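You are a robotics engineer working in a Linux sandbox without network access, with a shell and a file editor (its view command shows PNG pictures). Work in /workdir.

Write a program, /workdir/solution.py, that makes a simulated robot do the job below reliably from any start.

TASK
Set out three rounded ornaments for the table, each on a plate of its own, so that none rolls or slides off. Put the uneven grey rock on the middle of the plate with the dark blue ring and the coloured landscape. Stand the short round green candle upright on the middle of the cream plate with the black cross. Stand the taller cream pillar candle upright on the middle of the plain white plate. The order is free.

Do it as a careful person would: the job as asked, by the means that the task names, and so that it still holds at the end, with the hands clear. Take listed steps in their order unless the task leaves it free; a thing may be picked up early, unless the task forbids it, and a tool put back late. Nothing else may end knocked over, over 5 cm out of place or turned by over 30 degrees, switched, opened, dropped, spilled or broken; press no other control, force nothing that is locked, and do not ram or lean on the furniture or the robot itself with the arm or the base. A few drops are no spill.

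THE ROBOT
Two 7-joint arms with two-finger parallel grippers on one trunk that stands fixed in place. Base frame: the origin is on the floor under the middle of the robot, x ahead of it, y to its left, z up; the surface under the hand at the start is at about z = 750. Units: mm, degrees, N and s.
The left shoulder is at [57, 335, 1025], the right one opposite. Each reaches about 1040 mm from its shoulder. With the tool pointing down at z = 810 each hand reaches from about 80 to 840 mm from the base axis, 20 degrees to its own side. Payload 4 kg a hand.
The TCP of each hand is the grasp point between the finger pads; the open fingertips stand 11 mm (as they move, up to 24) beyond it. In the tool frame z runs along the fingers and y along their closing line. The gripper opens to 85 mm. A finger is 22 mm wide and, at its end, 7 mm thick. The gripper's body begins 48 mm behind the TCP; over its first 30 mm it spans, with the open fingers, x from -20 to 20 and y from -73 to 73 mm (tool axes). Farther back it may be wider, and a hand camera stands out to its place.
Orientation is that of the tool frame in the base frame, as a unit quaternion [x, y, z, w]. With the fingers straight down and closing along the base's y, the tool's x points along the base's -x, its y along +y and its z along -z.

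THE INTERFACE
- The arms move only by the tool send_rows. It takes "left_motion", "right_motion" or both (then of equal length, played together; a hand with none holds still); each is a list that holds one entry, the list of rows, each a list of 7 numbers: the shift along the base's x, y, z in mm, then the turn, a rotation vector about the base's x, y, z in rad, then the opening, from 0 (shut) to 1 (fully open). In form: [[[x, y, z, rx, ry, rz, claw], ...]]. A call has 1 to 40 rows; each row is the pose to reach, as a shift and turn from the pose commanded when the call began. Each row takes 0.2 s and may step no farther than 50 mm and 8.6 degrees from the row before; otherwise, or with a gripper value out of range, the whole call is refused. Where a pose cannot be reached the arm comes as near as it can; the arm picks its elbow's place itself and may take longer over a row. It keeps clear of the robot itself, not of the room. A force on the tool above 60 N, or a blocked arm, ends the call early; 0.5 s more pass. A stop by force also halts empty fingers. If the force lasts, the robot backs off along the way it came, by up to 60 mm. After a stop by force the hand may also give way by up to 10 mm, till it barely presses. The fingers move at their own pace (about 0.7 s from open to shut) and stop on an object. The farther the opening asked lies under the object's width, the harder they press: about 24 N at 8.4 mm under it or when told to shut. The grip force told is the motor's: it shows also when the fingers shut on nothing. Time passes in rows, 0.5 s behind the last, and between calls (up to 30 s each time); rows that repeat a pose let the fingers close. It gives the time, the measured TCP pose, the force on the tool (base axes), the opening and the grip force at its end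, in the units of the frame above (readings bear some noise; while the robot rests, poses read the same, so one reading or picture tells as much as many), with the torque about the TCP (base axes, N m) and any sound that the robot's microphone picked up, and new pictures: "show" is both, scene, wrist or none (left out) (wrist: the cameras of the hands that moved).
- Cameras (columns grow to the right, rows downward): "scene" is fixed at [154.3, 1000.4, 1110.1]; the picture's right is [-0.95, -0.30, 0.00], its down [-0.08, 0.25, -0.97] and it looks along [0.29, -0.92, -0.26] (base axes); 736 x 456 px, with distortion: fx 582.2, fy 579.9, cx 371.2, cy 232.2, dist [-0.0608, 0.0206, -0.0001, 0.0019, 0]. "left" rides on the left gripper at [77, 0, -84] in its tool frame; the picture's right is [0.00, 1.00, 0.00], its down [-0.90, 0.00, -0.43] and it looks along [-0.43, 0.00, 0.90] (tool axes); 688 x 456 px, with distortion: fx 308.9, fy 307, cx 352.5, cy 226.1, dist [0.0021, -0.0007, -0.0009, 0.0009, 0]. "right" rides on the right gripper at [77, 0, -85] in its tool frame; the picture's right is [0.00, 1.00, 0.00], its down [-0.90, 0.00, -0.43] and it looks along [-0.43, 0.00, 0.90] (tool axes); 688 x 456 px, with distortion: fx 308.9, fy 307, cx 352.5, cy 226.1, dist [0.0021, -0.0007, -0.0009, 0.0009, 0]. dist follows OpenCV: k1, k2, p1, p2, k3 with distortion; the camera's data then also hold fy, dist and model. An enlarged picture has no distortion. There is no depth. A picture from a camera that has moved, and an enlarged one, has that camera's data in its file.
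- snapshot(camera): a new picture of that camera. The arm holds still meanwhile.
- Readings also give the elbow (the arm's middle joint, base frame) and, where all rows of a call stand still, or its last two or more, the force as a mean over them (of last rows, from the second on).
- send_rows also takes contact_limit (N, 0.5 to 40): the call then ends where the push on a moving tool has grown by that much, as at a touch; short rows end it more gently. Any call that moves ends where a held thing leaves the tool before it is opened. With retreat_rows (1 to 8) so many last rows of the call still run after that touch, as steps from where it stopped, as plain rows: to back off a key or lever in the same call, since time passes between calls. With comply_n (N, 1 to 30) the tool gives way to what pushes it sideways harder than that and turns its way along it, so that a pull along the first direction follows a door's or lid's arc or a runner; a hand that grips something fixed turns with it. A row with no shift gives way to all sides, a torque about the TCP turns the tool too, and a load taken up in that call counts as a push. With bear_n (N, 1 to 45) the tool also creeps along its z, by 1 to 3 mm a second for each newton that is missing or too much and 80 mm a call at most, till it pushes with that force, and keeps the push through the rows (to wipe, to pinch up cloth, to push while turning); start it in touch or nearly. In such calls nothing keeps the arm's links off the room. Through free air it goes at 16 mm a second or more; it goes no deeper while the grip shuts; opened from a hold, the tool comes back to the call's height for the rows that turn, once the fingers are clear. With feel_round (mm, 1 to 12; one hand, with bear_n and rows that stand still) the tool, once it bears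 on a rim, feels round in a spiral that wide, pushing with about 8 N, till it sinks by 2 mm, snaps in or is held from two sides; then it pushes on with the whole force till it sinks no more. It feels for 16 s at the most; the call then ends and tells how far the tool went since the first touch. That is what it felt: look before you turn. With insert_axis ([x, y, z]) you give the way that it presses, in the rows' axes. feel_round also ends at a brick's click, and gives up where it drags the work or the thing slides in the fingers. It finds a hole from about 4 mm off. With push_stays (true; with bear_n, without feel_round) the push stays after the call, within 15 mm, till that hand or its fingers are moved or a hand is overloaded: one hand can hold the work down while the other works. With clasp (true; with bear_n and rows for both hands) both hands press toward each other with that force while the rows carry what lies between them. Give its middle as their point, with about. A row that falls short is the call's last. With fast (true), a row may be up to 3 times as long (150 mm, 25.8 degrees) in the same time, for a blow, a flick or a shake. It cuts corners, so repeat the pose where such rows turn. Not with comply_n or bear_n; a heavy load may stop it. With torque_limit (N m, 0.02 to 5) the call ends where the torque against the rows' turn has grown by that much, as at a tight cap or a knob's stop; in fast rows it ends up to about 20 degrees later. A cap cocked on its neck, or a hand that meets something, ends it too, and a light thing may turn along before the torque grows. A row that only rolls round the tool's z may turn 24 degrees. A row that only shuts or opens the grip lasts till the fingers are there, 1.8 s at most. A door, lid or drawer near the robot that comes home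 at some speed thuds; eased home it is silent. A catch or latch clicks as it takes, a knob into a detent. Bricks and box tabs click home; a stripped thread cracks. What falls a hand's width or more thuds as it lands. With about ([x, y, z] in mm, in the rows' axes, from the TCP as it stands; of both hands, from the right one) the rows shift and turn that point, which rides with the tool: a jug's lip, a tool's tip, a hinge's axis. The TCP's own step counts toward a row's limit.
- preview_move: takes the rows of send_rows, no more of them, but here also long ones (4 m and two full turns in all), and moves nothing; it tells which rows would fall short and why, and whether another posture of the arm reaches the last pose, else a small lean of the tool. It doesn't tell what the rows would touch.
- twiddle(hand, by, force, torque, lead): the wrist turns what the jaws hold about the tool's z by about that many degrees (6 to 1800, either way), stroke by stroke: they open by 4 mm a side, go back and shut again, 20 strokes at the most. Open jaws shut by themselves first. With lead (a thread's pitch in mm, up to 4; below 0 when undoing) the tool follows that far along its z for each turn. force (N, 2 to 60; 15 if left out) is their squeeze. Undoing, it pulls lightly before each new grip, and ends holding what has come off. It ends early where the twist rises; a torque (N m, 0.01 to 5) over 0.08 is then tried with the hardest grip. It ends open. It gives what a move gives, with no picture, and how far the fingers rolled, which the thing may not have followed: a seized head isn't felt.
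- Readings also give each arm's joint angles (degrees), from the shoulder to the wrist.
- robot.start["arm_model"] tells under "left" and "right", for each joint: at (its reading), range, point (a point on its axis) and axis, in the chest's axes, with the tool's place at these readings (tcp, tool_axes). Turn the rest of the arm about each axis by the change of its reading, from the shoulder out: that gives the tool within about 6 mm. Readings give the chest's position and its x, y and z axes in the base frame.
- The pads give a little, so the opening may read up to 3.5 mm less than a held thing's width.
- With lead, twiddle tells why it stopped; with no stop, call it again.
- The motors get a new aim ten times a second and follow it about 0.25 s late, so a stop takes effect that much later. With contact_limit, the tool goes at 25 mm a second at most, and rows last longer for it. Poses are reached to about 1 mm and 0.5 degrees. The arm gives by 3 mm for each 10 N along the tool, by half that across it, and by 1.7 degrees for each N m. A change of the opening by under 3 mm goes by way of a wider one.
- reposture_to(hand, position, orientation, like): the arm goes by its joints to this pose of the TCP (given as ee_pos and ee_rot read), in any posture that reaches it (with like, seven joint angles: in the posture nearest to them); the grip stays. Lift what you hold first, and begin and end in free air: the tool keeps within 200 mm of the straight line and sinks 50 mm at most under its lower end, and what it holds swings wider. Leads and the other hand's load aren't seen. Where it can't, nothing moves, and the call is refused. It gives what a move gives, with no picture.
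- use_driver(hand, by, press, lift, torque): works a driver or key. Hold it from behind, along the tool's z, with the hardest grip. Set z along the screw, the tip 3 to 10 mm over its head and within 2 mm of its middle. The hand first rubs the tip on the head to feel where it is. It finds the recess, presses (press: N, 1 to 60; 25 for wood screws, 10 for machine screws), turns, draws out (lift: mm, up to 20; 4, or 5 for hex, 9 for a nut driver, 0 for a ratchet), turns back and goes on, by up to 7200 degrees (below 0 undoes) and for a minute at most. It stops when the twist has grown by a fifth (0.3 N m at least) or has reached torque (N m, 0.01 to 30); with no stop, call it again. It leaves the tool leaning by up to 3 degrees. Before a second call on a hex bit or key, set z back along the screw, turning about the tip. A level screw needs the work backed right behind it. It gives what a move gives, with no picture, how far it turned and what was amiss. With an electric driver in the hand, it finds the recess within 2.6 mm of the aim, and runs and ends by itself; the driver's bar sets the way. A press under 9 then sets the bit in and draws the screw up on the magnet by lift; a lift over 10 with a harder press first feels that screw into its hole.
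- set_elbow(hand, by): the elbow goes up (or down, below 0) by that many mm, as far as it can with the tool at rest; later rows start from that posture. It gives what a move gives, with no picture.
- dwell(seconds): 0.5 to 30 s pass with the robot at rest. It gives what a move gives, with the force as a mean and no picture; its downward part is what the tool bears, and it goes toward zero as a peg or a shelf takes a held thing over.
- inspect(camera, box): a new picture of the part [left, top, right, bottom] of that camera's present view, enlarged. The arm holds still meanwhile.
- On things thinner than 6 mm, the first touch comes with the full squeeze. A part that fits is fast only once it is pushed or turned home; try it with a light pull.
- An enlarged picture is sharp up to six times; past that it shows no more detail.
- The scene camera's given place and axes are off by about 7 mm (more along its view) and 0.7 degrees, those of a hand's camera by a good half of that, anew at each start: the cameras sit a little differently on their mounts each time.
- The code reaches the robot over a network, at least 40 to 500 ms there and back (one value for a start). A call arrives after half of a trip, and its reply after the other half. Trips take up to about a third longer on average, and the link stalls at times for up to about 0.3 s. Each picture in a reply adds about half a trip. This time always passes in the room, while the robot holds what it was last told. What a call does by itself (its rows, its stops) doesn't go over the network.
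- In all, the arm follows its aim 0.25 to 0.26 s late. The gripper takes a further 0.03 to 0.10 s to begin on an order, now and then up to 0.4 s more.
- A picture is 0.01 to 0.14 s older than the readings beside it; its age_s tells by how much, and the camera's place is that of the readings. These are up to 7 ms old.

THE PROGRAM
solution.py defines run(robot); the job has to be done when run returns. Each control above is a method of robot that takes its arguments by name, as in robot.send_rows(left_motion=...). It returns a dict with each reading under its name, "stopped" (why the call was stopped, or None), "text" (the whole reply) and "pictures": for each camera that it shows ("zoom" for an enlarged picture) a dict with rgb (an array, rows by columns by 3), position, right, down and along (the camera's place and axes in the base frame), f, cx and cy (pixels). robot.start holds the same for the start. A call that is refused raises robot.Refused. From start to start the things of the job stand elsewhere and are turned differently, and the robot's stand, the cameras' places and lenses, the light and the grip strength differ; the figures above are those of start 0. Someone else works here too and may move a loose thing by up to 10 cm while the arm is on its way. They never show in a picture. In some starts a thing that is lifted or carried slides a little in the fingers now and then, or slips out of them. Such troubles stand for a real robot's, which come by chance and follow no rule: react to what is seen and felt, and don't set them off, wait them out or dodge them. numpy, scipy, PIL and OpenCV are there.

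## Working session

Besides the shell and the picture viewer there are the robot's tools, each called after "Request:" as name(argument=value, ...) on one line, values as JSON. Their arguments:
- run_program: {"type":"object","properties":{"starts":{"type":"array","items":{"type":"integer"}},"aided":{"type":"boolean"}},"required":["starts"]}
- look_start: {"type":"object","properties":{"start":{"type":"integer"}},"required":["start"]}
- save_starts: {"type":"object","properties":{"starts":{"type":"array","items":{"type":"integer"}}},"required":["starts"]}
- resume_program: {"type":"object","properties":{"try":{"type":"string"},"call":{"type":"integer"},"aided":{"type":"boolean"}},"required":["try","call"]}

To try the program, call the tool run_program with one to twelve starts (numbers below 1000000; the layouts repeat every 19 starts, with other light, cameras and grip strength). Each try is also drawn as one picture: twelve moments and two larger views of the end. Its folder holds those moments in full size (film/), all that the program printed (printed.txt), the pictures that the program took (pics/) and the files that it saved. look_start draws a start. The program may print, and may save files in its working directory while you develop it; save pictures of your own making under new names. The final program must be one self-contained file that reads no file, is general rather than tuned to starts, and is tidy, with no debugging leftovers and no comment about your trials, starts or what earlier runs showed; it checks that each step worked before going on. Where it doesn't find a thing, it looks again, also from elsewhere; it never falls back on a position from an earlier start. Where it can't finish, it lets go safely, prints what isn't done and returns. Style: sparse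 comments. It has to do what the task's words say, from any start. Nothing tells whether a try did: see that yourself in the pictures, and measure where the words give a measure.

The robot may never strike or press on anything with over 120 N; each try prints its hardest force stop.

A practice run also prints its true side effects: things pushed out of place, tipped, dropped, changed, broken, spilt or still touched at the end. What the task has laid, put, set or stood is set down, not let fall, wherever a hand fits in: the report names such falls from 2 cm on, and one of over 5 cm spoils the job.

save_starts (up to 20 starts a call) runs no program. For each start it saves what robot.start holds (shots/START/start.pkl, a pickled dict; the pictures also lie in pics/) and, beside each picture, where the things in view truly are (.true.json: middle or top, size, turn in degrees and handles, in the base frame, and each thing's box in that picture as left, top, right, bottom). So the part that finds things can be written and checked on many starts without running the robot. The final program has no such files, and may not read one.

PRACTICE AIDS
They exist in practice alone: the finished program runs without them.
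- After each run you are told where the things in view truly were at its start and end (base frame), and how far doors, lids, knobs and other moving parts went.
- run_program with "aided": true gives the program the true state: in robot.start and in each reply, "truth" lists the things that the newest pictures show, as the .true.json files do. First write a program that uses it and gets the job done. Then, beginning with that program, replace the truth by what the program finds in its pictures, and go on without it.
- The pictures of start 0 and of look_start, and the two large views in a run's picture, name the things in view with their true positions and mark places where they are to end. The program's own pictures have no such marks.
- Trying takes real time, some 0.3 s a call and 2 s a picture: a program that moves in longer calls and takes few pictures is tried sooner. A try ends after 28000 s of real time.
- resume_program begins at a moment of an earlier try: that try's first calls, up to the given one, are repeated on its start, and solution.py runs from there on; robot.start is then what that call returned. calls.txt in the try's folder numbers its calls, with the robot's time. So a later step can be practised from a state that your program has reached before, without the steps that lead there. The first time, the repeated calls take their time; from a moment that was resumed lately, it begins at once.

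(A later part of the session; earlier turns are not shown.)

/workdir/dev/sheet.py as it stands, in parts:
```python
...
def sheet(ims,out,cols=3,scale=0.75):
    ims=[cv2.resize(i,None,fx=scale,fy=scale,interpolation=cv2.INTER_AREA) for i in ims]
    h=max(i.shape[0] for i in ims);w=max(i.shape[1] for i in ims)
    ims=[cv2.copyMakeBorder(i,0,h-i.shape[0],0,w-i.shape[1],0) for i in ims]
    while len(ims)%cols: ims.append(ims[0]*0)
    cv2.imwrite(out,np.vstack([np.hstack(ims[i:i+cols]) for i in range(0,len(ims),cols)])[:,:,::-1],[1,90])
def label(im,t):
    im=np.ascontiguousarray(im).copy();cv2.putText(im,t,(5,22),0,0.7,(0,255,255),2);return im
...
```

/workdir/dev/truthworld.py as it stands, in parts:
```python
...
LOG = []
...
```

Request:
run_program(starts=[0,6,10,16], aided=true)

```text
start 0: the program ran to its end; ended at 185 s after 106 calls; force stops 0; side effects: none; picture: runs/004_start0/film.png
truly, at the start (base frame, mm): grey rock middle [732.0, -332.0, 773.0], turned 64.0 degrees; painted lake plate middle [353.0, -298.0, 759.0], turned -99.0 degrees; green candle middle [529.0, 66.0, 776.0], turned 72.0 degrees; painted cross plate middle [802.0, -93.0, 759.0], turned 178.0 degrees; cream pillar candle middle [360.0, 497.0, 804.0], turned 0.0 degrees; side plate middle [432.0, 298.0, 760.0], turned -111.0 degrees; mug middle [650.0, 400.0, 797.0], turned -160.0 degrees; teaspoon middle [590.0, 530.0, 757.0], turned -10.0 degrees; gas knob middle [698.0, -478.0, 789.0], turned to 0.0 degrees (shut 0.0, open 120.0); mug middle [800.0, 380.0, 797.0], turned 150.0 degrees
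truly, at the end (base frame, mm): grey rock middle [353.0, -299.0, 791.0], turned 21.0 degrees; painted lake plate middle [353.0, -298.0, 759.0], turned -99.0 degrees; green candle middle [802.0, -94.0, 794.0], turned 44.0 degrees; painted cross plate middle [802.0, -93.0, 759.0], turned 178.0 degrees; cream pillar candle middle [431.0, 299.0, 810.0], turned -32.0 degrees; side plate middle [432.0, 298.0, 760.0], turned -111.0 degrees; paper towel middle [521.0, -584.0, 753.0], its own corners [[638.0, -554.0, 752.0], [442.0, -505.0, 760.0], [410.0, -615.0, 751.0], [614.0, -665.0, 751.0]], 93% lying open; smoked plastic grounds cup middle [359.0, -671.0, 778.0], turned 172.0 degrees; black chamber stand middle [538.0, -614.0, 786.0], turned 180.0 degrees; bamboo stirring paddle middle [577.0, -596.0, 772.0], turned 142.0 degrees; black coffee scoop middle [470.0, -680.0, 756.0], turned 142.0 degrees; mug middle [650.0, 400.0, 797.0], turned -160.0 degrees; teaspoon middle [590.0, 530.0, 757.0], turned -10.0 degrees; gas knob middle [698.0, -478.0, 789.0], turned to 0.0 degrees (shut 0.0, open 120.0); butane burner middle [693.0, -515.0, 792.0], turned 171.0 degrees
truly, parts that move: gas knob turns from 0 (shut) to 120 (open) degrees: 0 at the start, 0 to 0 on the way, 0 at the end; igniter button slides from 0 (shut) to 4 (open) mm: -0 at the start, -0 to -0 on the way, -0 at the end
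plan grey rock landscape plate right 27 [ 732. -332.  777.   64.   -5.    0.] [ 353. -298.  795.    6.   -5.    0.]
width 39.0
route [[ 732. -332.  850.   64.   -5.    0.]
 [ 543. -315.  850.   35.   -5.    0.]
 [ 353. -298.  850.    6.   -5.    0.]]
   truth None grey rock [ 732. -332.  773.] -> [ 353. -297.  846.] tilt 4 yaw 19.0
touch [-0.1  0.1  0.7  0.2  0.1  0. ] [0.7, -0.9, -2.3] 38.9 stopped in row 22 (right hand): the force on the tool changed by as much as was asked; the
   truth None grey rock [ 353. -297.  846.] -> [ 352. -297.  792.] tilt 4 yaw 20.0
plan green candle cross plate right 28 [529.  66. 776.  40.  20.   0.] [802. -93. 794.  18.  20.   0.]
width 67.5
route [[529.  66. 849.  40.  20.   0.]
 [666. -14. 849.  29.  20.   0.]
 [802. -93. 849.  18.  20.   0.]]
TROUBLE green candle stopped in row 6 (right hand): the held thing left the tool; the commanded pose is now the measured one [ 380.  441. 1080.   -0.   10.   -0.]
plan green candle cross plate right 28 [528.  67. 776.  40.  20.   0.] [802. -93. 794.  18.  20.   0.]
width 67.2
route [[528.  67. 849.  40.  20.   0.]
 [665. -13. 849.  29.  20.   0.]
 [802. -93. 849.  18.  20.   0.]]
TROUBLE green candle stopped in row 6 (right hand): the held thing left the tool; the commanded pose is now the measured one [ 380.  441. 1081.    0.   10.    0.]
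plan green candle cross plate right 28 [527.  67. 776.  40.  20.   0.] [802. -93. 794.  18.  20.   0.]
width 67.3
route [[527.  67. 849.  40.  20.   0.]
 [664. -13. 849.  29.  20.   0.]
 [802. -93. 849.  18.  20.   0.]]
   truth None green candle [527.  67. 776.] -> [801. -93. 846.] tilt 1 yaw 45.0
touch [ 0.6 -0.8  3.6 -0.1  0.1 -0.3] [0.3, -0.2, -0.5] 67.3 stopped in row 21 (right hand): the force on the tool changed by as much as was asked; the
   truth None green candle [801. -93. 846.] -> [802. -94. 794.] tilt 1 yaw 44.0
plan cream pillar candle white plate left 13 [360. 497. 830.  29.   0.   0.] [432. 298. 836.  -5.   0.   0.]
width 71.5
route [[360. 497. 891.  29.   0.   0.]
 [396. 398. 891.  12.   0.   0.]
 [432. 298. 891.  -5.   0.   0.]]
   truth None cream pillar candle [360. 497. 804.] -> [431. 298. 855.] tilt 0 yaw -32.0
touch [ 0.2  0.3  9.9  0.1 -0.1  0.2] [-0.6, -0.2, -3.3] 71.3 stopped in row 19 (left hand): the force on the tool changed by as much as was asked; the 
   truth None cream pillar candle [431. 298. 855.] -> [431. 298. 810.] tilt 0 yaw -32.0

start 6: the program ran to its end; ended at 158 s after 94 calls; force stops 0; side effects: none; picture: runs/004_start6/film.png
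truly, at the start (base frame, mm): grey rock middle [893.0, -477.0, 773.0], turned -73.0 degrees; painted lake plate middle [482.0, -332.0, 759.0], turned 173.0 degrees; green candle middle [917.0, 137.0, 776.0], turned 52.0 degrees; painted cross plate middle [902.0, -230.0, 759.0], turned 105.0 degrees; cream pillar candle middle [418.0, 223.0, 804.0], turned -147.0 degrees; side plate middle [490.0, 15.0, 760.0], turned 23.0 degrees; mug middle [700.0, 350.0, 797.0], turned -160.0 degrees; mug middle [850.0, 330.0, 797.0], turned 150.0 degrees; gas knob middle [748.0, -528.0, 789.0], turned to 0.0 degrees (shut 0.0, open 120.0); teaspoon middle [640.0, 480.0, 757.0], turned -10.0 degrees; paper towel middle [571.0, -634.0, 753.0], its own corners [[688.0, -604.0, 752.0], [492.0, -555.0, 760.0], [460.0, -665.0, 751.0], [664.0, -715.0, 751.0]], 93% lying open
truly, at the end (base frame, mm): grey rock middle [487.0, -331.0, 791.0], turned 18.0 degrees; painted lake plate middle [482.0, -332.0, 759.0], turned 173.0 degrees; green candle middle [901.0, -230.0, 794.0], turned 21.0 degrees; painted cross plate middle [902.0, -230.0, 759.0], turned 105.0 degrees; cream pillar candle middle [490.0, 15.0, 810.0], turned -167.0 degrees; side plate middle [490.0, 15.0, 760.0], turned 23.0 degrees; smoked plastic grounds cup middle [409.0, -721.0, 778.0], turned 172.0 degrees; paper towel middle [571.0, -634.0, 753.0], its own corners [[688.0, -604.0, 752.0], [492.0, -555.0, 760.0], [460.0, -665.0, 751.0], [664.0, -715.0, 751.0]], 93% lying open; teaspoon middle [640.0, 480.0, 757.0], turned -10.0 degrees; black chamber stand middle [588.0, -664.0, 786.0], turned 180.0 degrees; bamboo stirring paddle middle [627.0, -646.0, 772.0], turned 142.0 degrees; black coffee scoop middle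 [520.0, -730.0, 756.0], turned 142.0 degrees; mug middle [700.0, 350.0, 797.0], turned -160.0 degrees
truly, parts that move: gas knob turns from 0 (shut) to 120 (open) degrees: 0 at the start, 0 to 0 on the way, 0 at the end; igniter button slides from 0 (shut) to 4 (open) mm: -0 at the start, -0 to -0 on the way, -0 at the end; dial turns from 0 (shut) to 355 (open) degrees: 0 at the start, 0 to 0 on the way, 0 at the end
plan grey rock landscape plate right 72 [ 888. -474.  784.  -61.   25.   15.] [ 477. -336.  803.   15.   25.   15.]
width 40.8
route [[ 888. -474.  858.  -61.   25.   15.]
 [ 683. -405.  858.  -23.   25.   15.]
 [ 477. -336.  858.   15.   25.   15.]]
   truth None grey rock [ 893. -477.  773.] -> [ 488. -330.  847.] tilt 3 yaw 17.0
touch [-0.7  0.7  1.  -0.2  0.1 -0.2] [0.1, -1.2, -3.1] 40.8 stopped in row 21 (right hand): the force on the tool changed by as much as was asked; the
   truth None grey rock [ 488. -330.  847.] -> [ 487. -330.  792.] tilt 3 yaw 17.0
plan green candle None left 39 [917. 137. 776. -13.  35.   0.] [760. -80. 776. -30.  35.   0.]
width 67.3
route [[917. 137. 831. -13.  35.   0.]
 [838.  28. 831. -22.  35.   0.]
 [760. -80. 831. -30.  35.   0.]]
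   truth None green candle [917. 137. 776.] -> [761. -82. 830.] tilt 0 yaw 34.0
touch [ 0.6  0.2  0.1 -0.3 -0.1  0. ] [-0.4, 1.1, 0.4] 67.3 stopped in row 22 (left hand): the force on the tool changed by as much as was asked; the 
   truth None green candle [761. -82. 830.] -> [762. -81. 776.] tilt 0 yaw 34.0
plan green candle cross plate right 33 [761. -81. 776.  20.  30.   0.] [ 902. -230.  794.    7.   30.    0.]
width 67.5
route [[ 761.  -81.  849.   20.   30.    0.]
 [ 832. -156.  849.   13.   30.    0.]
 [ 902. -230.  849.    7.   30.    0.]]
   truth None green candle [761. -81. 776.] -> [ 901. -230.  848.] tilt 0 yaw 21.0
touch [-0.4 -0.3  1.3  0.1  0.2  0. ] [-0.2, -0.5, -0.1] 67.5 stopped in row 22 (right hand): the force on the tool changed by as much as was asked; the
   truth None green candle [ 901. -230.  848.] -> [ 901. -230.  794.] tilt 0 yaw 21.0
plan cream pillar candle white plate left 16 [418. 223. 830. -17.   0.   0.] [490.  15. 836. -36.   0.   0.]
width 71.7
route [[418. 223. 891. -17.   0.   0.]
 [454. 119. 891. -26.   0.   0.]
 [490.  15. 891. -36.   0.   0.]]
   truth None cream pillar candle [418. 223. 804.] -> [489.  15. 867.] tilt 0 yaw -166.0
touch [-0.2 -0.4  0.3 -0.4 -0.1 -0. ] [0.4, -0.2, -2.8] 71.7 stopped in row 21 (left hand): the force on the tool changed by as much as was asked; the 
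   truth None cream pillar candle [489.  15. 867.] -> [490.  15. 810.] tilt 0 yaw -167.0

start 10: the program ran to its end; ended at 154 s after 75 calls; force stops 0; side effects: none; picture: runs/004_start10/film.png
truly, at the start (base frame, mm): grey rock middle [853.0, -387.0, 773.0], turned 93.0 degrees; painted lake plate middle [519.0, -368.0, 759.0], turned 88.0 degrees; green candle middle [781.0, 127.0, 776.0], turned -171.0 degrees; painted cross plate middle [790.0, -160.0, 759.0], turned -85.0 degrees; cream pillar candle middle [524.0, 380.0, 804.0], turned 123.0 degrees; side plate middle [430.0, 88.0, 760.0], turned 178.0 degrees; smoked plastic grounds cup middle [409.0, -721.0, 778.0], turned 172.0 degrees; black coffee scoop middle [520.0, -730.0, 756.0], turned 142.0 degrees; mug middle [700.0, 350.0, 797.0], turned -160.0 degrees; black chamber stand middle [588.0, -664.0, 786.0], turned 180.0 degrees; paper towel middle [571.0, -634.0, 753.0], its own corners [[688.0, -604.0, 752.0], [492.0, -555.0, 760.0], [460.0, -665.0, 751.0], [664.0, -715.0, 751.0]], 93% lying open; bamboo stirring paddle middle [627.0, -646.0, 772.0], turned 142.0 degrees; teaspoon middle [640.0, 480.0, 757.0], turned -10.0 degrees; mug middle [850.0, 330.0, 797.0], turned 150.0 degrees
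truly, at the end (base frame, mm): grey rock middle [518.0, -369.0, 791.0], turned 158.0 degrees; painted lake plate middle [519.0, -368.0, 759.0], turned 88.0 degrees; green candle middle [789.0, -159.0, 794.0], turned 166.0 degrees; painted cross plate middle [790.0, -160.0, 759.0], turned -85.0 degrees; cream pillar candle middle [430.0, 87.0, 810.0], turned 84.0 degrees; side plate middle [430.0, 88.0, 760.0], turned 178.0 degrees; smoked plastic grounds cup middle [409.0, -721.0, 778.0], turned 172.0 degrees; paper towel middle [571.0, -634.0, 753.0], its own corners [[688.0, -604.0, 752.0], [492.0, -555.0, 760.0], [460.0, -665.0, 751.0], [664.0, -715.0, 751.0]], 93% lying open; teaspoon middle [640.0, 480.0, 757.0], turned -10.0 degrees; black chamber stand middle [588.0, -664.0, 786.0], turned 180.0 degrees; bamboo stirring paddle middle [627.0, -646.0, 772.0], turned 142.0 degrees; black coffee scoop middle [520.0, -730.0, 756.0], turned 142.0 degrees; mug middle [700.0, 350.0, 797.0], turned -160.0 degrees
truly, parts that move: gas knob turns from 0 (shut) to 120 (open) degrees: 0 at the start, 0 to 0 on the way, 0 at the end; igniter button slides from 0 (shut) to 4 (open) mm: -0 at the start, -0 to -0 on the way, -0 at the end
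plan grey rock landscape plate right 65 [ 850. -386.  784.  -81.   10.   15.] [ 516. -370.  802.  -20.   10.   15.]
width 45.8
route [[ 850. -386.  857.  -81.   10.   15.]
 [ 683. -378.  857.  -50.   10.   15.]
 [ 516. -370.  857.  -20.   10.   15.]]
   truth None grey rock [ 853. -387.  773.] -> [ 518. -367.  845.] tilt 3 yaw 158.0
touch [ 0.1 -0.6  1.3 -0.3 -0.2 -0. ] [-0.1, 0.9, -2.5] 45.8 stopped in row 21 (right hand): the force on the tool changed by as much as was asked; the
   truth None grey rock [ 518. -367.  845.] -> [ 518. -367.  791.] tilt 3 yaw 158.0
plan green candle cross plate right 34 [781. 127. 776.  32.  30.   0.] [ 790. -160.  794.   13.   30.    0.]
width 67.5
route [[ 781.  127.  849.   32.   30.    0.]
 [ 786.  -16.  849.   23.   30.    0.]
 [ 790. -160.  849.   13.   30.    0.]]
   truth None green candle [781. 127. 776.] -> [ 790. -160.  843.] tilt 2 yaw 167.0
touch [ 0.   1.1  7.9 -0.4  0.1 -0.2] [0.5, 0.0, -0.4] 67.7 stopped in row 19 (right hand): the force on the tool changed by as much as was asked; the
   truth None green candle [ 790. -160.  843.] -> [ 789. -159.  795.] tilt 2 yaw 166.0
plan cream pillar candle white plate left 16 [524. 380. 830.   6.   0.   0.] [430.  88. 836. -33.   0.   0.]
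width 71.1
route [[524. 380. 891.   6.   0.   0.]
 [477. 234. 891. -14.   0.   0.]
 [430.  88. 891. -33.   0.   0.]]
   truth None cream pillar candle [524. 380. 804.] -> [431.  88. 864.] tilt 1 yaw 84.0
touch [-0.5 -0.1  1.4 -0.1 -0.1 -0. ] [-1.3, 0.3, -3.2] 71.1 stopped in row 21 (left hand): the force on the tool changed by as much as was asked; the 
   truth None cream pillar candle [431.  88. 864.] -> [430.  88. 811.] tilt 0 yaw 83.0

start 16: the program ran to its end; ended at 132 s after 76 calls; force stops 0; side effects: none; picture: runs/004_start16/film.png
truly, at the start (base frame, mm): grey rock middle [749.0, -489.0, 773.0], turned -124.0 degrees; painted lake plate middle [289.0, -315.0, 759.0], turned -93.0 degrees; green candle middle [590.0, 151.0, 776.0], turned -72.0 degrees; painted cross plate middle [747.0, -98.0, 759.0], turned 163.0 degrees; cream pillar candle middle [350.0, 433.0, 804.0], turned -137.0 degrees; side plate middle [406.0, 7.0, 760.0], turned 80.0 degrees; gas knob middle [648.0, -528.0, 789.0], turned to 0.0 degrees (shut 0.0, open 120.0); mug middle [600.0, 350.0, 797.0], turned -160.0 degrees; butane burner middle [643.0, -565.0, 792.0], turned 171.0 degrees; igniter button middle [637.0, -597.0, 795.0], slid to -0.0 (shut 0.0, open 4.0); mug middle [750.0, 330.0, 797.0], turned 150.0 degrees; bamboo stirring paddle middle [527.0, -646.0, 772.0], turned 142.0 degrees; paper towel middle [471.0, -634.0, 753.0], its own corners [[588.0, -604.0, 752.0], [392.0, -555.0, 760.0], [360.0, -665.0, 751.0], [564.0, -715.0, 751.0]], 93% lying open; teaspoon middle [540.0, 480.0, 757.0], turned -10.0 degrees; black chamber stand middle [488.0, -664.0, 786.0], turned 180.0 degrees; glass brewing chamber middle [789.0, -696.0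, 979.0], turned 174.0 degrees
truly, at the end (base frame, mm): grey rock middle [289.0, -314.0, 791.0], turned -153.0 degrees; painted lake plate middle [289.0, -315.0, 759.0], turned -93.0 degrees; green candle middle [748.0, -98.0, 794.0], turned -96.0 degrees; painted cross plate middle [747.0, -98.0, 759.0], turned 163.0 degrees; cream pillar candle middle [406.0, 6.0, 810.0], turned 161.0 degrees; side plate middle [406.0, 7.0, 760.0], turned 80.0 degrees; teaspoon middle [540.0, 480.0, 757.0], turned -10.0 degrees; mug middle [600.0, 350.0, 797.0], turned -160.0 degrees; paper towel middle [471.0, -634.0, 753.0], its own corners [[588.0, -604.0, 752.0], [392.0, -555.0, 760.0], [360.0, -665.0, 751.0], [564.0, -715.0, 751.0]], 93% lying open; bamboo stirring paddle middle [527.0, -646.0, 772.0], turned 142.0 degrees; black chamber stand middle [488.0, -664.0, 786.0], turned 180.0 degrees; gas knob middle [648.0, -528.0, 789.0], turned to 0.0 degrees (shut 0.0, open 120.0); butane burner middle [643.0, -565.0, 792.0], turned 171.0 degrees; black coffee scoop middle [420.0, -730.0, 756.0], turned 142.0 degrees; smoked plastic grounds cup middle [309.0, -721.0, 778.0], turned 172.0 degrees; sponge middle [580.0, 650.0, 766.0]
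truly, parts that move: gas knob turns from 0 (shut) to 120 (open) degrees: 0 at the start, 0 to 0 on the way, 0 at the end; igniter button slides from 0 (shut) to 4 (open) mm: -0 at the start, -0 to -0 on the way, -0 at the end
plan grey rock landscape plate right 44 [ 749. -486.  782.   56.  -15.  -10.] [ 291. -313.  801.   19.  -15.  -10.]
width 40.3
route [[ 749. -486.  856.   56.  -15.  -10.]
 [ 520. -399.  856.   37.  -15.  -10.]
 [ 291. -313.  856.   19.  -15.  -10.]]
   truth None grey rock [ 749. -489.  773.] -> [ 285. -314.  847.] tilt 1 yaw -153.0
touch [ 1.1  1.1  0.1 -0.1  0.  -0.1] [0.1, -0.4, -2.6] 40.0 stopped in row 21 (right hand): the force on the tool changed by as much as was asked; the
   truth None grey rock [ 285. -314.  847.] -> [ 289. -315.  791.] tilt 1 yaw -153.0
plan green candle cross plate right 27 [590. 151. 776.  42.  10.   0.] [747. -98. 794.  19.  10.   0.]
width 67.5
route [[590. 151. 849.  42.  10.   0.]
 [668.  26. 849.  30.  10.   0.]
 [747. -98. 849.  19.  10.   0.]]
   truth None green candle [590. 151. 776.] -> [749. -99. 848.] tilt 0 yaw -96.0
touch [ 0.2 -0.2  0.3 -0.3  0.   0.2] [0.5, 0.1, -0.1] 67.5 stopped in row 22 (right hand): the force on the tool changed by as much as was asked; the
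   truth None green candle [749. -99. 848.] -> [748. -98. 794.] tilt 0 yaw -96.0
plan cream pillar candle white plate left 15 [350. 433. 830.  20.   0.   0.] [406.   7. 836. -43.   0.   0.]
width 71.6
route [[350. 433. 891.  20.   0.   0.]
 [378. 220. 891. -12.   0.   0.]
 [406.   7. 891. -43.   0.   0.]]
   truth None cream pillar candle [350. 433. 804.] -> [407.   6. 863.] tilt 0 yaw 161.0
touch [ 0.3 -0.7  0.6 -0.  -0.3  0.2] [-1.0, 0.3, -3.0] 71.6 stopped in row 22 (left hand): the force on the tool changed by as much as was asked; the 
   truth None cream pillar candle [407.   6. 863.] -> [406.   6. 810.] tilt 0 yaw 161.0
```

```bash
cd /workdir; cat > dev/tail_log.py <<'E'
_run = run
_out = []
def print(*a):
    _out.append(" ".join(str(x) for x in a))
def run(robot):
    try:
        _run(robot)
    finally:
        pickle.dump(LOG, open("log.pkl", "wb"))
        open("notes.txt", "w").write("\n".join(_out) + "\n")
E
cat src/a_head.py dev/truthworld.py src/d_plan.py src/e_arms.py src/f_job.py dev/tail_log.py > solution.py
```

```text
(no output)
```

Request:
run_program(starts=[1,2,4,5,7,12,13,15,18,27], aided=true)

```text
start 1: the program ran to its end; ended at 142 s after 76 calls; force stops 0; side effects: none; picture: runs/005_start1/film.png
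truly, at the start (base frame, mm): grey rock middle [833.0, -403.0, 773.0], turned -121.0 degrees; painted lake plate middle [396.0, -190.0, 759.0], turned 2.0 degrees; green candle middle [729.0, 200.0, 776.0], turned 106.0 degrees; painted cross plate middle [717.0, -175.0, 759.0], turned 4.0 degrees; cream pillar candle middle [300.0, 498.0, 804.0], turned -168.0 degrees; side plate middle [402.0, 82.0, 760.0], turned -89.0 degrees; smoked plastic grounds cup middle [359.0, -671.0, 778.0], turned 172.0 degrees; black coffee scoop middle [470.0, -680.0, 756.0], turned 142.0 degrees; black chamber stand middle [538.0, -614.0, 786.0], turned 180.0 degrees; paper towel middle [521.0, -584.0, 753.0], its own corners [[638.0, -554.0, 752.0], [442.0, -505.0, 760.0], [410.0, -615.0, 751.0], [614.0, -665.0, 751.0]], 93% lying open; bamboo stirring paddle middle [577.0, -596.0, 772.0], turned 142.0 degrees; mug middle [650.0, 400.0, 797.0], turned -160.0 degrees; igniter button middle [687.0, -547.0, 795.0], slid to -0.0 (shut 0.0, open 4.0); butane burner middle [693.0, -515.0, 792.0], turned 171.0 degrees; gas knob middle [698.0, -478.0, 789.0], turned to 0.0 degrees (shut 0.0, open 120.0); mug middle [800.0, 380.0, 797.0], turned 150.0 degrees
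truly, at the end (base frame, mm): grey rock middle [395.0, -191.0, 791.0], turned -137.0 degrees; painted lake plate middle [396.0, -190.0, 759.0], turned 2.0 degrees; green candle middle [718.0, -176.0, 794.0], turned 79.0 degrees; painted cross plate middle [717.0, -175.0, 759.0], turned 4.0 degrees; cream pillar candle middle [403.0, 83.0, 810.0], turned 120.0 degrees; side plate middle [402.0, 82.0, 760.0], turned -89.0 degrees; paper towel middle [521.0, -584.0, 753.0], its own corners [[638.0, -554.0, 752.0], [442.0, -505.0, 760.0], [410.0, -615.0, 751.0], [614.0, -665.0, 751.0]], 93% lying open; smoked plastic grounds cup middle [359.0, -671.0, 778.0], turned 172.0 degrees; black chamber stand middle [538.0, -614.0, 786.0], turned 180.0 degrees; bamboo stirring paddle middle [577.0, -596.0, 772.0], turned 142.0 degrees; black coffee scoop middle [470.0, -680.0, 756.0], turned 142.0 degrees; mug middle [650.0, 400.0, 797.0], turned -160.0 degrees; teaspoon middle [590.0, 530.0, 757.0], turned -10.0 degrees; igniter button middle [687.0, -547.0, 795.0], slid to -0.0 (shut 0.0, open 4.0); gas knob middle [698.0, -478.0, 789.0], turned to 0.0 degrees (shut 0.0, open 120.0); butane burner middle [693.0, -515.0, 792.0], turned 171.0 degrees
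truly, parts that move: igniter button slides from 0 (shut) to 4 (open) mm: -0 at the start, -0 to -0 on the way, -0 at the end; gas knob turns from 0 (shut) to 120 (open) degrees: 0 at the start, 0 to 0 on the way, 0 at the end

start 2: the program ran to its end; ended at 142 s after 80 calls; force stops 0; side effects: none; picture: runs/005_start2/film.png
truly, at the start (base frame, mm): grey rock middle [920.0, -356.0, 773.0], turned -25.0 degrees; painted lake plate middle [493.0, -349.0, 759.0], turned 108.0 degrees; green candle middle [780.0, 168.0, 776.0], turned -18.0 degrees; painted cross plate middle [760.0, -50.0, 759.0], turned 180.0 degrees; cream pillar candle middle [464.0, 359.0, 804.0], turned 147.0 degrees; side plate middle [494.0, 18.0, 760.0], turned 161.0 degrees; mug middle [700.0, 350.0, 797.0], turned -160.0 degrees; teaspoon middle [640.0, 480.0, 757.0], turned -10.0 degrees; mug middle [850.0, 330.0, 797.0], turned 150.0 degrees; gas knob middle [748.0, -528.0, 789.0], turned to 0.0 degrees (shut 0.0, open 120.0)
truly, at the end (base frame, mm): grey rock middle [491.0, -349.0, 791.0], turned -32.0 degrees; painted lake plate middle [493.0, -349.0, 759.0], turned 108.0 degrees; green candle middle [762.0, -52.0, 794.0], turned -110.0 degrees; painted cross plate middle [760.0, -50.0, 759.0], turned 180.0 degrees; cream pillar candle middle [493.0, 19.0, 810.0], turned 101.0 degrees; side plate middle [494.0, 18.0, 760.0], turned 161.0 degrees; smoked plastic grounds cup middle [409.0, -721.0, 778.0], turned 172.0 degrees; paper towel middle [571.0, -634.0, 753.0], its own corners [[688.0, -604.0, 752.0], [492.0, -555.0, 760.0], [460.0, -665.0, 751.0], [664.0, -715.0, 751.0]], 93% lying open; teaspoon middle [640.0, 480.0, 757.0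], turned -10.0 degrees; black chamber stand middle [588.0, -664.0, 786.0], turned 180.0 degrees; black coffee scoop middle [520.0, -730.0, 756.0], turned 142.0 degrees; bamboo stirring paddle middle [627.0, -646.0, 772.0], turned 142.0 degrees; mug middle [700.0, 350.0, 797.0], turned -160.0 degrees
truly, parts that move: gas knob turns from 0 (shut) to 120 (open) degrees: 0 at the start, 0 to 0 on the way, 0 at the end; igniter button slides from 0 (shut) to 4 (open) mm: -0 at the start, -0 to -0 on the way, -0 at the end; dial turns from 0 (shut) to 355 (open) degrees: 0 at the start, 0 to 0 on the way, 0 at the end

start 4: the program ran to its end; ended at 135 s after 77 calls; force stops 0; side effects: none; picture: runs/005_start4/film.png
truly, at the start (base frame, mm): grey rock middle [778.0, -333.0, 773.0], turned -109.0 degrees; painted lake plate middle [427.0, -230.0, 759.0], turned 138.0 degrees; green candle middle [721.0, 170.0, 776.0], turned 16.0 degrees; painted cross plate middle [856.0, -42.0, 759.0], turned 165.0 degrees; cream pillar candle middle [432.0, 560.0, 804.0], turned -45.0 degrees; side plate middle [507.0, 82.0, 760.0], turned 99.0 degrees; smoked plastic grounds cup middle [409.0, -671.0, 778.0], turned 172.0 degrees; mug middle [700.0, 400.0, 797.0], turned -160.0 degrees; black coffee scoop middle [520.0, -680.0, 756.0], turned 142.0 degrees; teaspoon middle [640.0, 530.0, 757.0], turned -10.0 degrees; paper towel middle [571.0, -584.0, 753.0], its own corners [[688.0, -554.0, 752.0], [492.0, -505.0, 760.0], [460.0, -615.0, 751.0], [664.0, -665.0, 751.0]], 93% lying open; black chamber stand middle [588.0, -614.0, 786.0], turned 180.0 degrees; bamboo stirring paddle middle [627.0, -596.0, 772.0], turned 142.0 degrees;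 mug middle [850.0, 380.0, 797.0], turned 150.0 degrees
truly, at the end (base frame, mm): grey rock middle [425.0, -232.0, 791.0], turned -150.0 degrees; painted lake plate middle [427.0, -230.0, 759.0], turned 138.0 degrees; green candle middle [858.0, -42.0, 794.0], turned -4.0 degrees; painted cross plate middle [856.0, -42.0, 759.0], turned 165.0 degrees; cream pillar candle middle [505.0, 81.0, 810.0], turned -106.0 degrees; side plate middle [507.0, 82.0, 760.0], turned 99.0 degrees; smoked plastic grounds cup middle [409.0, -671.0, 778.0], turned 172.0 degrees; paper towel middle [571.0, -584.0, 753.0], its own corners [[688.0, -554.0, 752.0], [492.0, -505.0, 760.0], [460.0, -615.0, 751.0], [664.0, -665.0, 751.0]], 93% lying open; black coffee scoop middle [520.0, -680.0, 756.0], turned 142.0 degrees; black chamber stand middle [588.0, -614.0, 786.0], turned 180.0 degrees; bamboo stirring paddle middle [627.0, -596.0, 772.0], turned 142.0 degrees; teaspoon middle [640.0, 530.0, 757.0], turned -10.0 degrees; mug middle [700.0, 400.0, 797.0], turned -160.0 degrees
truly, parts that move: gas knob turns from 0 (shut) to 120 (open) degrees: 0 at the start, 0 to 0 on the way, 0 at the end; igniter button slides from 0 (shut) to 4 (open) mm: -0 at the start, -0 to -0 on the way, -0 at the end

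start 5: the program ran to its end; ended at 136 s after 76 calls; force stops 0; side effects: none; picture: runs/005_start5/film.png
truly, at the start (base frame, mm): grey rock middle [760.0, -364.0, 773.0], turned -62.0 degrees; painted lake plate middle [356.0, -337.0, 759.0], turned 129.0 degrees; green candle middle [777.0, 147.0, 776.0], turned 122.0 degrees; painted cross plate middle [790.0, -129.0, 759.0], turned 2.0 degrees; cream pillar candle middle [488.0, 276.0, 804.0], turned 48.0 degrees; side plate middle [422.0, 56.0, 760.0], turned 160.0 degrees; smoked plastic grounds cup middle [359.0, -721.0, 778.0], turned 172.0 degrees; black coffee scoop middle [470.0, -730.0, 756.0], turned 142.0 degrees; paper towel middle [521.0, -634.0, 753.0], its own corners [[638.0, -604.0, 752.0], [442.0, -555.0, 760.0], [410.0, -665.0, 751.0], [614.0, -715.0, 751.0]], 93% lying open; black chamber stand middle [538.0, -664.0, 786.0], turned 180.0 degrees; mug middle [650.0, 350.0, 797.0], turned -160.0 degrees; bamboo stirring paddle middle [577.0, -646.0, 772.0], turned 142.0 degrees
truly, at the end (base frame, mm): grey rock middle [357.0, -339.0, 791.0], turned 13.0 degrees; painted lake plate middle [356.0, -337.0, 759.0], turned 129.0 degrees; green candle middle [789.0, -128.0, 794.0], turned 104.0 degrees; painted cross plate middle [790.0, -129.0, 759.0], turned 2.0 degrees; cream pillar candle middle [422.0, 56.0, 810.0], turned 23.0 degrees; side plate middle [422.0, 56.0, 760.0], turned 160.0 degrees; teaspoon middle [590.0, 480.0, 757.0], turned -10.0 degrees; paper towel middle [521.0, -634.0, 753.0], its own corners [[638.0, -604.0, 752.0], [442.0, -555.0, 760.0], [410.0, -665.0, 751.0], [614.0, -715.0, 751.0]], 93% lying open; mug middle [650.0,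 350.0, 797.0], turned -160.0 degrees; bamboo stirring paddle middle [577.0, -646.0, 772.0], turned 142.0 degrees; black chamber stand middle [538.0, -664.0, 786.0], turned 180.0 degrees; smoked plastic grounds cup middle [359.0, -721.0, 778.0], turned 172.0 degrees; black coffee scoop middle [470.0, -730.0, 756.0], turned 142.0 degrees; gas knob middle [698.0, -528.0, 789.0], turned to 0.0 degrees (shut 0.0, open 120.0); igniter button middle [687.0, -597.0, 795.0], slid to -0.0 (shut 0.0, open 4.0)
truly, parts that move: gas knob turns from 0 (shut) to 120 (open) degrees: 0 at the start, 0 to 0 on the way, 0 at the end; igniter button slides from 0 (shut) to 4 (open) mm: -0 at the start, -0 to -0 on the way, -0 at the end

start 7: the program ran to its end; ended at 120 s after 74 calls; force stops 0; side effects: none; picture: runs/005_start7/film.png
truly, at the start (base frame, mm): grey rock middle [681.0, -233.0, 773.0], turned 107.0 degrees; painted lake plate middle [431.0, -242.0, 759.0], turned -78.0 degrees; green candle middle [722.0, 187.0, 776.0], turned 6.0 degrees; painted cross plate middle [710.0, 0.0, 759.0], turned 180.0 degrees; cream pillar candle middle [327.0, 427.0, 804.0], turned -97.0 degrees; side plate middle [313.0, 87.0, 760.0], turned 179.0 degrees; mug middle [650.0, 400.0, 797.0], turned -160.0 degrees; gas knob middle [698.0, -478.0, 789.0], turned to 0.0 degrees (shut 0.0, open 120.0); teaspoon middle [590.0, 530.0, 757.0], turned -10.0 degrees
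truly, at the end (base frame, mm): grey rock middle [433.0, -240.0, 791.0], turned -153.0 degrees; painted lake plate middle [431.0, -242.0, 759.0], turned -78.0 degrees; green candle middle [710.0, 0.0, 794.0], turned 21.0 degrees; painted cross plate middle [710.0, 0.0, 759.0], turned 180.0 degrees; cream pillar candle middle [313.0, 88.0, 810.0], turned -160.0 degrees; side plate middle [313.0, 87.0, 760.0], turned 179.0 degrees; paper towel middle [521.0, -584.0, 753.0], its own corners [[638.0, -554.0, 752.0], [442.0, -505.0, 760.0], [410.0, -615.0, 751.0], [614.0, -665.0, 751.0]], 93% lying open; smoked plastic grounds cup middle [359.0, -671.0, 778.0], turned 172.0 degrees; black chamber stand middle [538.0, -614.0, 786.0], turned 180.0 degrees; bamboo stirring paddle middle [577.0, -596.0, 772.0], turned 142.0 degrees; black coffee scoop middle [470.0, -680.0, 756.0], turned 142.0 degrees; mug middle [650.0, 400.0, 797.0], turned -160.0 degrees; teaspoon middle [590.0, 530.0, 757.0], turned -10.0 degrees
truly, parts that move: gas knob turns from 0 (shut) to 120 (open) degrees: 0 at the start, 0 to 0 on the way, 0 at the end; igniter button slides from 0 (shut) to 4 (open) mm: -0 at the start, -0 to -0 on the way, -0 at the end

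start 12: the program ran to its end; ended at 139 s after 76 calls; force stops 0; side effects: none; picture: runs/005_start12/film.png
truly, at the start (base frame, mm): grey rock middle [576.0, -158.0, 773.0], turned 18.0 degrees; painted lake plate middle [454.0, -389.0, 759.0], turned 120.0 degrees; green candle middle [764.0, 97.0, 776.0], turned -52.0 degrees; painted cross plate middle [797.0, -185.0, 759.0], turned 98.0 degrees; cream pillar candle middle [294.0, 348.0, 804.0], turned 39.0 degrees; side plate middle [363.0, 152.0, 760.0], turned -111.0 degrees; mug middle [650.0, 300.0, 797.0], turned -160.0 degrees; teaspoon middle [590.0, 430.0, 757.0], turned -10.0 degrees
truly, at the end (base frame, mm): grey rock middle [454.0, -390.0, 791.0], turned 5.0 degrees; painted lake plate middle [454.0, -389.0, 759.0], turned 120.0 degrees; green candle middle [796.0, -185.0, 794.0], turned -72.0 degrees; painted cross plate middle [797.0, -185.0, 759.0], turned 98.0 degrees; cream pillar candle middle [362.0, 153.0, 810.0], turned 4.0 degrees; side plate middle [363.0, 152.0, 760.0], turned -111.0 degrees; teaspoon middle [590.0, 430.0, 757.0], turned -10.0 degrees; mug middle [650.0, 300.0, 797.0], turned -160.0 degrees; sponge middle [630.0, 600.0, 766.0]; paper towel middle [521.0, -684.0, 753.0], its own corners [[638.0, -654.0, 752.0], [442.0, -605.0, 760.0], [410.0, -715.0, 751.0], [613.0, -765.0, 751.0]], 93% lying open; bamboo stirring paddle middle [577.0, -696.0, 772.0], turned 142.0 degrees; black chamber stand middle [538.0, -714.0, 786.0], turned 180.0 degrees
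truly, parts that move: gas knob turns from 0 (shut) to 120 (open) degrees: 0 at the start, 0 to 0 on the way, 0 at the end

start 13: the program ran to its end; ended at 159 s after 82 calls; force stops 0; side effects: none; picture: runs/005_start13/film.png
truly, at the start (base frame, mm): grey rock middle [538.0, -439.0, 773.0], turned -103.0 degrees; painted lake plate middle [420.0, -217.0, 759.0], turned -86.0 degrees; green candle middle [618.0, 44.0, 776.0], turned -38.0 degrees; painted cross plate middle [738.0, -198.0, 759.0], turned 169.0 degrees; cream pillar candle middle [484.0, 279.0, 804.0], turned 166.0 degrees; side plate middle [362.0, 70.0, 760.0], turned 30.0 degrees; mug middle [650.0, 350.0, 797.0], turned -160.0 degrees; gas knob middle [698.0, -528.0, 789.0], turned to 0.0 degrees (shut 0.0, open 120.0)
truly, at the end (base frame, mm): grey rock middle [419.0, -218.0, 791.0], turned -146.0 degrees; painted lake plate middle [420.0, -217.0, 759.0], turned -86.0 degrees; green candle middle [738.0, -199.0, 794.0], turned -61.0 degrees; painted cross plate middle [738.0, -198.0, 759.0], turned 169.0 degrees; cream pillar candle middle [363.0, 70.0, 810.0], turned 122.0 degrees; side plate middle [362.0, 70.0, 760.0], turned 30.0 degrees; teaspoon middle [590.0, 480.0, 757.0], turned -10.0 degrees; paper towel middle [521.0, -634.0, 753.0], its own corners [[638.0, -604.0, 752.0], [442.0, -555.0, 760.0], [410.0, -665.0, 751.0], [614.0, -715.0, 751.0]], 93% lying open; mug middle [650.0, 350.0, 797.0], turned -160.0 degrees; bamboo stirring paddle middle [577.0, -646.0, 772.0], turned 142.0 degrees; black chamber stand middle [538.0, -664.0, 786.0], turned 180.0 degrees; smoked plastic grounds cup middle [359.0, -721.0, 778.0], turned 172.0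 degrees; black coffee scoop middle [470.0, -730.0, 756.0], turned 142.0 degrees; gas knob middle [698.0, -528.0, 789.0], turned to 0.0 degrees (shut 0.0, open 120.0); igniter button middle [687.0, -597.0, 795.0], slid to -0.0 (shut 0.0, open 4.0)
truly, parts that move: gas knob turns from 0 (shut) to 120 (open) degrees: 0 at the start, 0 to 0 on the way, 0 at the end; igniter button slides from 0 (shut) to 4 (open) mm: -0 at the start, -0 to -0 on the way, -0 at the end

start 15: the program ran to its end; ended at 128 s after 77 calls; force stops 0; side effects: none; picture: runs/005_start15/film.png
truly, at the start (base frame, mm): grey rock middle [654.0, -108.0, 773.0], turned -88.0 degrees; painted lake plate middle [449.0, -284.0, 759.0], turned 157.0 degrees; green candle middle [612.0, 266.0, 776.0], turned -124.0 degrees; painted cross plate middle [826.0, -7.0, 759.0], turned -177.0 degrees; cream pillar candle middle [405.0, 429.0, 804.0], turned -18.0 degrees; side plate middle [434.0, 25.0, 760.0], turned 63.0 degrees; mug middle [700.0, 400.0, 797.0], turned -160.0 degrees; teaspoon middle [640.0, 530.0, 757.0], turned -10.0 degrees
truly, at the end (base frame, mm): grey rock middle [450.0, -284.0, 791.0], turned -160.0 degrees; painted lake plate middle [449.0, -284.0, 759.0], turned 157.0 degrees; green candle middle [827.0, -8.0, 794.0], turned -148.0 degrees; painted cross plate middle [826.0, -7.0, 759.0], turned -177.0 degrees; cream pillar candle middle [436.0, 24.0, 810.0], turned -71.0 degrees; side plate middle [434.0, 25.0, 760.0], turned 63.0 degrees; smoked plastic grounds cup middle [409.0, -671.0, 778.0], turned 172.0 degrees; paper towel middle [571.0, -583.0, 753.0], its own corners [[688.0, -554.0, 752.0], [492.0, -505.0, 760.0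], [461.0, -615.0, 751.0], [664.0, -665.0, 751.0]], 93% lying open; black coffee scoop middle [520.0, -680.0, 756.0], turned 142.0 degrees; black chamber stand middle [588.0, -614.0, 786.0], turned -180.0 degrees; bamboo stirring paddle middle [627.0, -596.0, 772.0], turned 142.0 degrees; teaspoon middle [640.0, 530.0, 757.0], turned -10.0 degrees; mug middle [700.0, 400.0, 797.0], turned -160.0 degrees
truly, parts that move: gas knob turns from 0 (shut) to 120 (open) degrees: 0 at the start, 0 to 0 on the way, 0 at the end; igniter button slides from 0 (shut) to 4 (open) mm: -0 at the start, -0 to -0 on the way, -0 at the end

start 18: the program ran to its end; ended at 143 s after 76 calls; force stops 0; side effects: none; picture: runs/005_start18/film.png
truly, at the start (base frame, mm): grey rock middle [864.0, -296.0, 773.0], turned 80.0 degrees; painted lake plate middle [472.0, -330.0, 759.0], turned 178.0 degrees; green candle middle [708.0, 181.0, 776.0], turned 32.0 degrees; painted cross plate middle [801.0, -103.0, 759.0], turned 174.0 degrees; cream pillar candle middle [372.0, 296.0, 804.0], turned 168.0 degrees; side plate middle [322.0, -88.0, 760.0], turned 179.0 degrees; mug middle [650.0, 350.0, 797.0], turned -160.0 degrees; mug middle [800.0, 330.0, 797.0], turned 150.0 degrees; gas knob middle [698.0, -528.0, 789.0], turned to 0.0 degrees (shut 0.0, open 120.0); teaspoon middle [590.0, 480.0, 757.0], turned -10.0 degrees; butane burner middle [693.0, -565.0, 792.0], turned 171.0 degrees
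truly, at the end (base frame, mm): grey rock middle [471.0, -331.0, 791.0], turned 31.0 degrees; painted lake plate middle [472.0, -330.0, 759.0], turned 178.0 degrees; green candle middle [801.0, -103.0, 794.0], turned 11.0 degrees; painted cross plate middle [801.0, -103.0, 759.0], turned 174.0 degrees; cream pillar candle middle [321.0, -88.0, 810.0], turned 116.0 degrees; side plate middle [322.0, -88.0, 760.0], turned 179.0 degrees; paper towel middle [521.0, -634.0, 753.0], its own corners [[638.0, -604.0, 752.0], [442.0, -555.0, 760.0], [410.0, -665.0, 751.0], [614.0, -715.0, 751.0]], 93% lying open; mug middle [650.0, 350.0, 797.0], turned -160.0 degrees; bamboo stirring paddle middle [577.0, -646.0, 772.0], turned 142.0 degrees; black chamber stand middle [538.0, -664.0, 786.0], turned 180.0 degrees; smoked plastic grounds cup middle [359.0, -721.0, 778.0], turned 172.0 degrees; black coffee scoop middle [470.0, -730.0, 756.0], turned 142.0 degrees; gas knob middle [698.0, -528.0, 789.0], turned to 0.0 degrees (shut 0.0, open 120.0)
truly, parts that move: gas knob turns from 0 (shut) to 120 (open) degrees: 0 at the start, 0 to 0 on the way, 0 at the end; dial turns from 0 (shut) to 355 (open) degrees: 0 at the start, 0 to 0 on the way, 0 at the end

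start 27: the program ran to its end; ended at 175 s after 83 calls; force stops 0; side effects: none; picture: runs/005_start27/film.png
truly, at the start (base frame, mm): grey rock middle [837.0, -388.0, 773.0], turned -63.0 degrees; painted lake plate middle [468.0, -346.0, 759.0], turned -174.0 degrees; green candle middle [732.0, 206.0, 776.0], turned -59.0 degrees; painted cross plate middle [790.0, -82.0, 759.0], turned -36.0 degrees; cream pillar candle middle [407.0, 444.0, 804.0], turned 49.0 degrees; side plate middle [423.0, 83.0, 760.0], turned -135.0 degrees; smoked plastic grounds cup middle [409.0, -721.0, 778.0], turned 172.0 degrees; black coffee scoop middle [520.0, -730.0, 756.0], turned 142.0 degrees; black chamber stand middle [588.0, -664.0, 786.0], turned 180.0 degrees; paper towel middle [571.0, -634.0, 753.0], its own corners [[688.0, -604.0, 752.0], [492.0, -555.0, 760.0], [460.0, -665.0, 751.0], [664.0, -715.0, 751.0]], 93% lying open; bamboo stirring paddle middle [627.0, -646.0, 772.0], turned 142.0 degrees; mug middle [700.0, 350.0, 797.0], turned -160.0 degrees; igniter button middle [737.0, -598.0, 795.0], slid to -0.0 (shut 0.0, open 4.0); teaspoon middle [640.0, 480.0, 757.0], turned -10.0 degrees; butane burner middle [743.0, -565.0, 792.0], turned 171.0 degrees; gas knob middle [748.0, -528.0, 789.0], turned to 0.0 degrees (shut 0.0, open 120.0)
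truly, at the end (base frame, mm): grey rock middle [467.0, -347.0, 791.0], turned -32.0 degrees; painted lake plate middle [468.0, -346.0, 759.0], turned -174.0 degrees; green candle middle [791.0, -83.0, 794.0], turned -162.0 degrees; painted cross plate middle [790.0, -82.0, 759.0], turned -36.0 degrees; cream pillar candle middle [422.0, 84.0, 810.0], turned -5.0 degrees; side plate middle [423.0, 83.0, 760.0], turned -135.0 degrees; smoked plastic grounds cup middle [409.0, -721.0, 778.0], turned 172.0 degrees; paper towel middle [571.0, -634.0, 753.0], its own corners [[688.0, -604.0, 752.0], [492.0, -555.0, 760.0], [460.0, -665.0, 751.0], [664.0, -715.0, 751.0]], 93% lying open; teaspoon middle [640.0, 480.0, 757.0], turned -10.0 degrees; black chamber stand middle [588.0, -664.0, 786.0], turned 180.0 degrees; bamboo stirring paddle middle [627.0, -646.0, 772.0], turned 142.0 degrees; black coffee scoop middle [520.0, -730.0, 756.0], turned 142.0 degrees; mug middle [700.0, 350.0, 797.0], turned -160.0 degrees
truly, parts that move: igniter button slides from 0 (shut) to 4 (open) mm: -0 at the start, -0 to -0 on the way, -0 at the end; gas knob turns from 0 (shut) to 120 (open) degrees: 0 at the start, 0 to 0 on the way, 0 at the end; dial turns from 0 (shut) to 355 (open) degrees: 0 at the start, 0 to 0 on the way, 0 at the end
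```

```bash
cd /workdir; for d in runs/005_*; do echo $d $(grep touch $d/notes.txt | awk -F'[][]' '{split($2,a," "); printf "%s ",a[3]}'); grep -E "TROUBLE|CLUTTER|truth.*plate" $d/notes.txt | cut -c1-140; done; grep -A12 "plan green" runs/005_start13/notes.txt | grep -v "^ \[" | cut -c1-150 | head -12; grep -E "truth.*green" runs/005_start27/notes.txt runs/005_start2/notes.txt
cat > dev/data.py <<'E'
import pickle,glob,numpy as np
TRUE = {"grey rock":"grey rock","green candle":"green candle","cream pillar candle":"cream pillar candle","landscape plate": "painted lake plate", "cross plate": "painted cross plate", "white plate": "side plate"}
def runs(pat='runs/00[45]_*'):
    for d in sorted(glob.glob(pat)):
        try: yield d.split('/')[-1],pickle.load(open(d+'/log.pkl','rb'))
        except FileNotFoundError: pass
def truth(r):
    return {k:t for k,v in TRUE.items() for t in r.get('truth',[]) if t['name']==v}
E
python3 - <<'E'
import sys;sys.path.insert(0,'dev')
from data import *;from sheet import *
ims=[]
for n,log in runs():
    for want in ['grey rock','cream pillar candle']:
        pl={'grey rock':'landscape plate','cream pillar candle':'white plate'}[want]
        idx=[i for i,l in enumerate(log) if l[0]==pl]
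        l=log[idx[-1]+1];im=l[2]['pictures'][l[1]]['rgb']
        ims.append(label(im[40:320,200:500],n[4:]))
print(log[0][2].keys(), log[0][2]['truth'][0])
sheet(ims,'view/s.jpg',7,0.85)
E
```

```text
runs/005_start1 -0.1 -0.4 1.4
runs/005_start12 1.1 0.3 0.4
runs/005_start13 2.9 1.6 0.3
runs/005_start15 2.3 11.1 32.1
runs/005_start18 1. 0.9 0.4
runs/005_start2 1.2 5.2 6.4
runs/005_start27 0.4 1.9 0.5
runs/005_start4 8.5 2.6 1.
runs/005_start5 1.3 -0.7 2.2
runs/005_start7 2.5 1.4 1.5
plan green candle cross plate right 24 [618.  44. 776.  34.   5.   0.] [ 738. -198.  794.   11.    5.    0.]
width 67.9
route [[ 618.   44.  849.   34.    5.    0.]
   truth None green candle [618.  44. 776.] -> [ 738. -196.  848.] tilt 0 yaw -61.0
touch [-0.6 -1.2  1.6 -0.1  0.1 -0. ] [-0.7, 0.2, -0.8] 67.9 stopped in row 21 (right hand): the force on the tool changed by as much as was asked; th
   truth None green candle [ 738. -196.  848.] -> [ 738. -199.  794.] tilt 0 yaw -61.0
plan cream pillar candle white plate left 15 [484. 279. 830.  -7.   0.   0.] [362.  70. 836. -41.   0.   0.]
   truth None cream pillar candle [484. 279. 804.] -> [517. 340. 804.] tilt 0 yaw 166.0
plan cream pillar candle white plate left 15 [517. 340. 830.   1.   0.   0.] [362.  70. 836. -41.   0.   0.]
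   truth None cream pillar candle [517. 340. 804.] -> [527. 357. 804.] tilt 0 yaw 166.0
plan cream pillar candle white plate left 16 [527. 357. 830.   3.   0.   0.] [362.  70. 836. -41.   0.   0.]
runs/005_start27/notes.txt:   truth None green candle [732. 206. 776.] -> [766. 264. 776.] tilt 0 yaw -59.0
runs/005_start27/notes.txt:   truth None green candle [766. 264. 776.] -> [789. -80. 846.] tilt 0 yaw -161.0
runs/005_start27/notes.txt:   truth None green candle [789. -80. 846.] -> [791. -83. 794.] tilt 1 yaw -161.0
runs/005_start2/notes.txt:   truth None green candle [780. 168. 776.] -> [771. 241. 776.] tilt 0 yaw -15.0
runs/005_start2/notes.txt:   truth None green candle [771. 241. 776.] -> [761. -51. 844.] tilt 0 yaw -110.0
runs/005_start2/notes.txt:   truth None green candle [761. -51. 844.] -> [762. -52. 794.] tilt 0 yaw -110.0
dict_keys(['stopped', 'text', 'taken', 'truth', 'pictures']) {'name': 'grey rock', 'centre': [681.0, -233.0, 773.0], 'size': [87.0, 46.0, 47.0], 'yaw': 107.0, 'tilt': 0, 'foot_top_z': [750.0, 797.0]}
```

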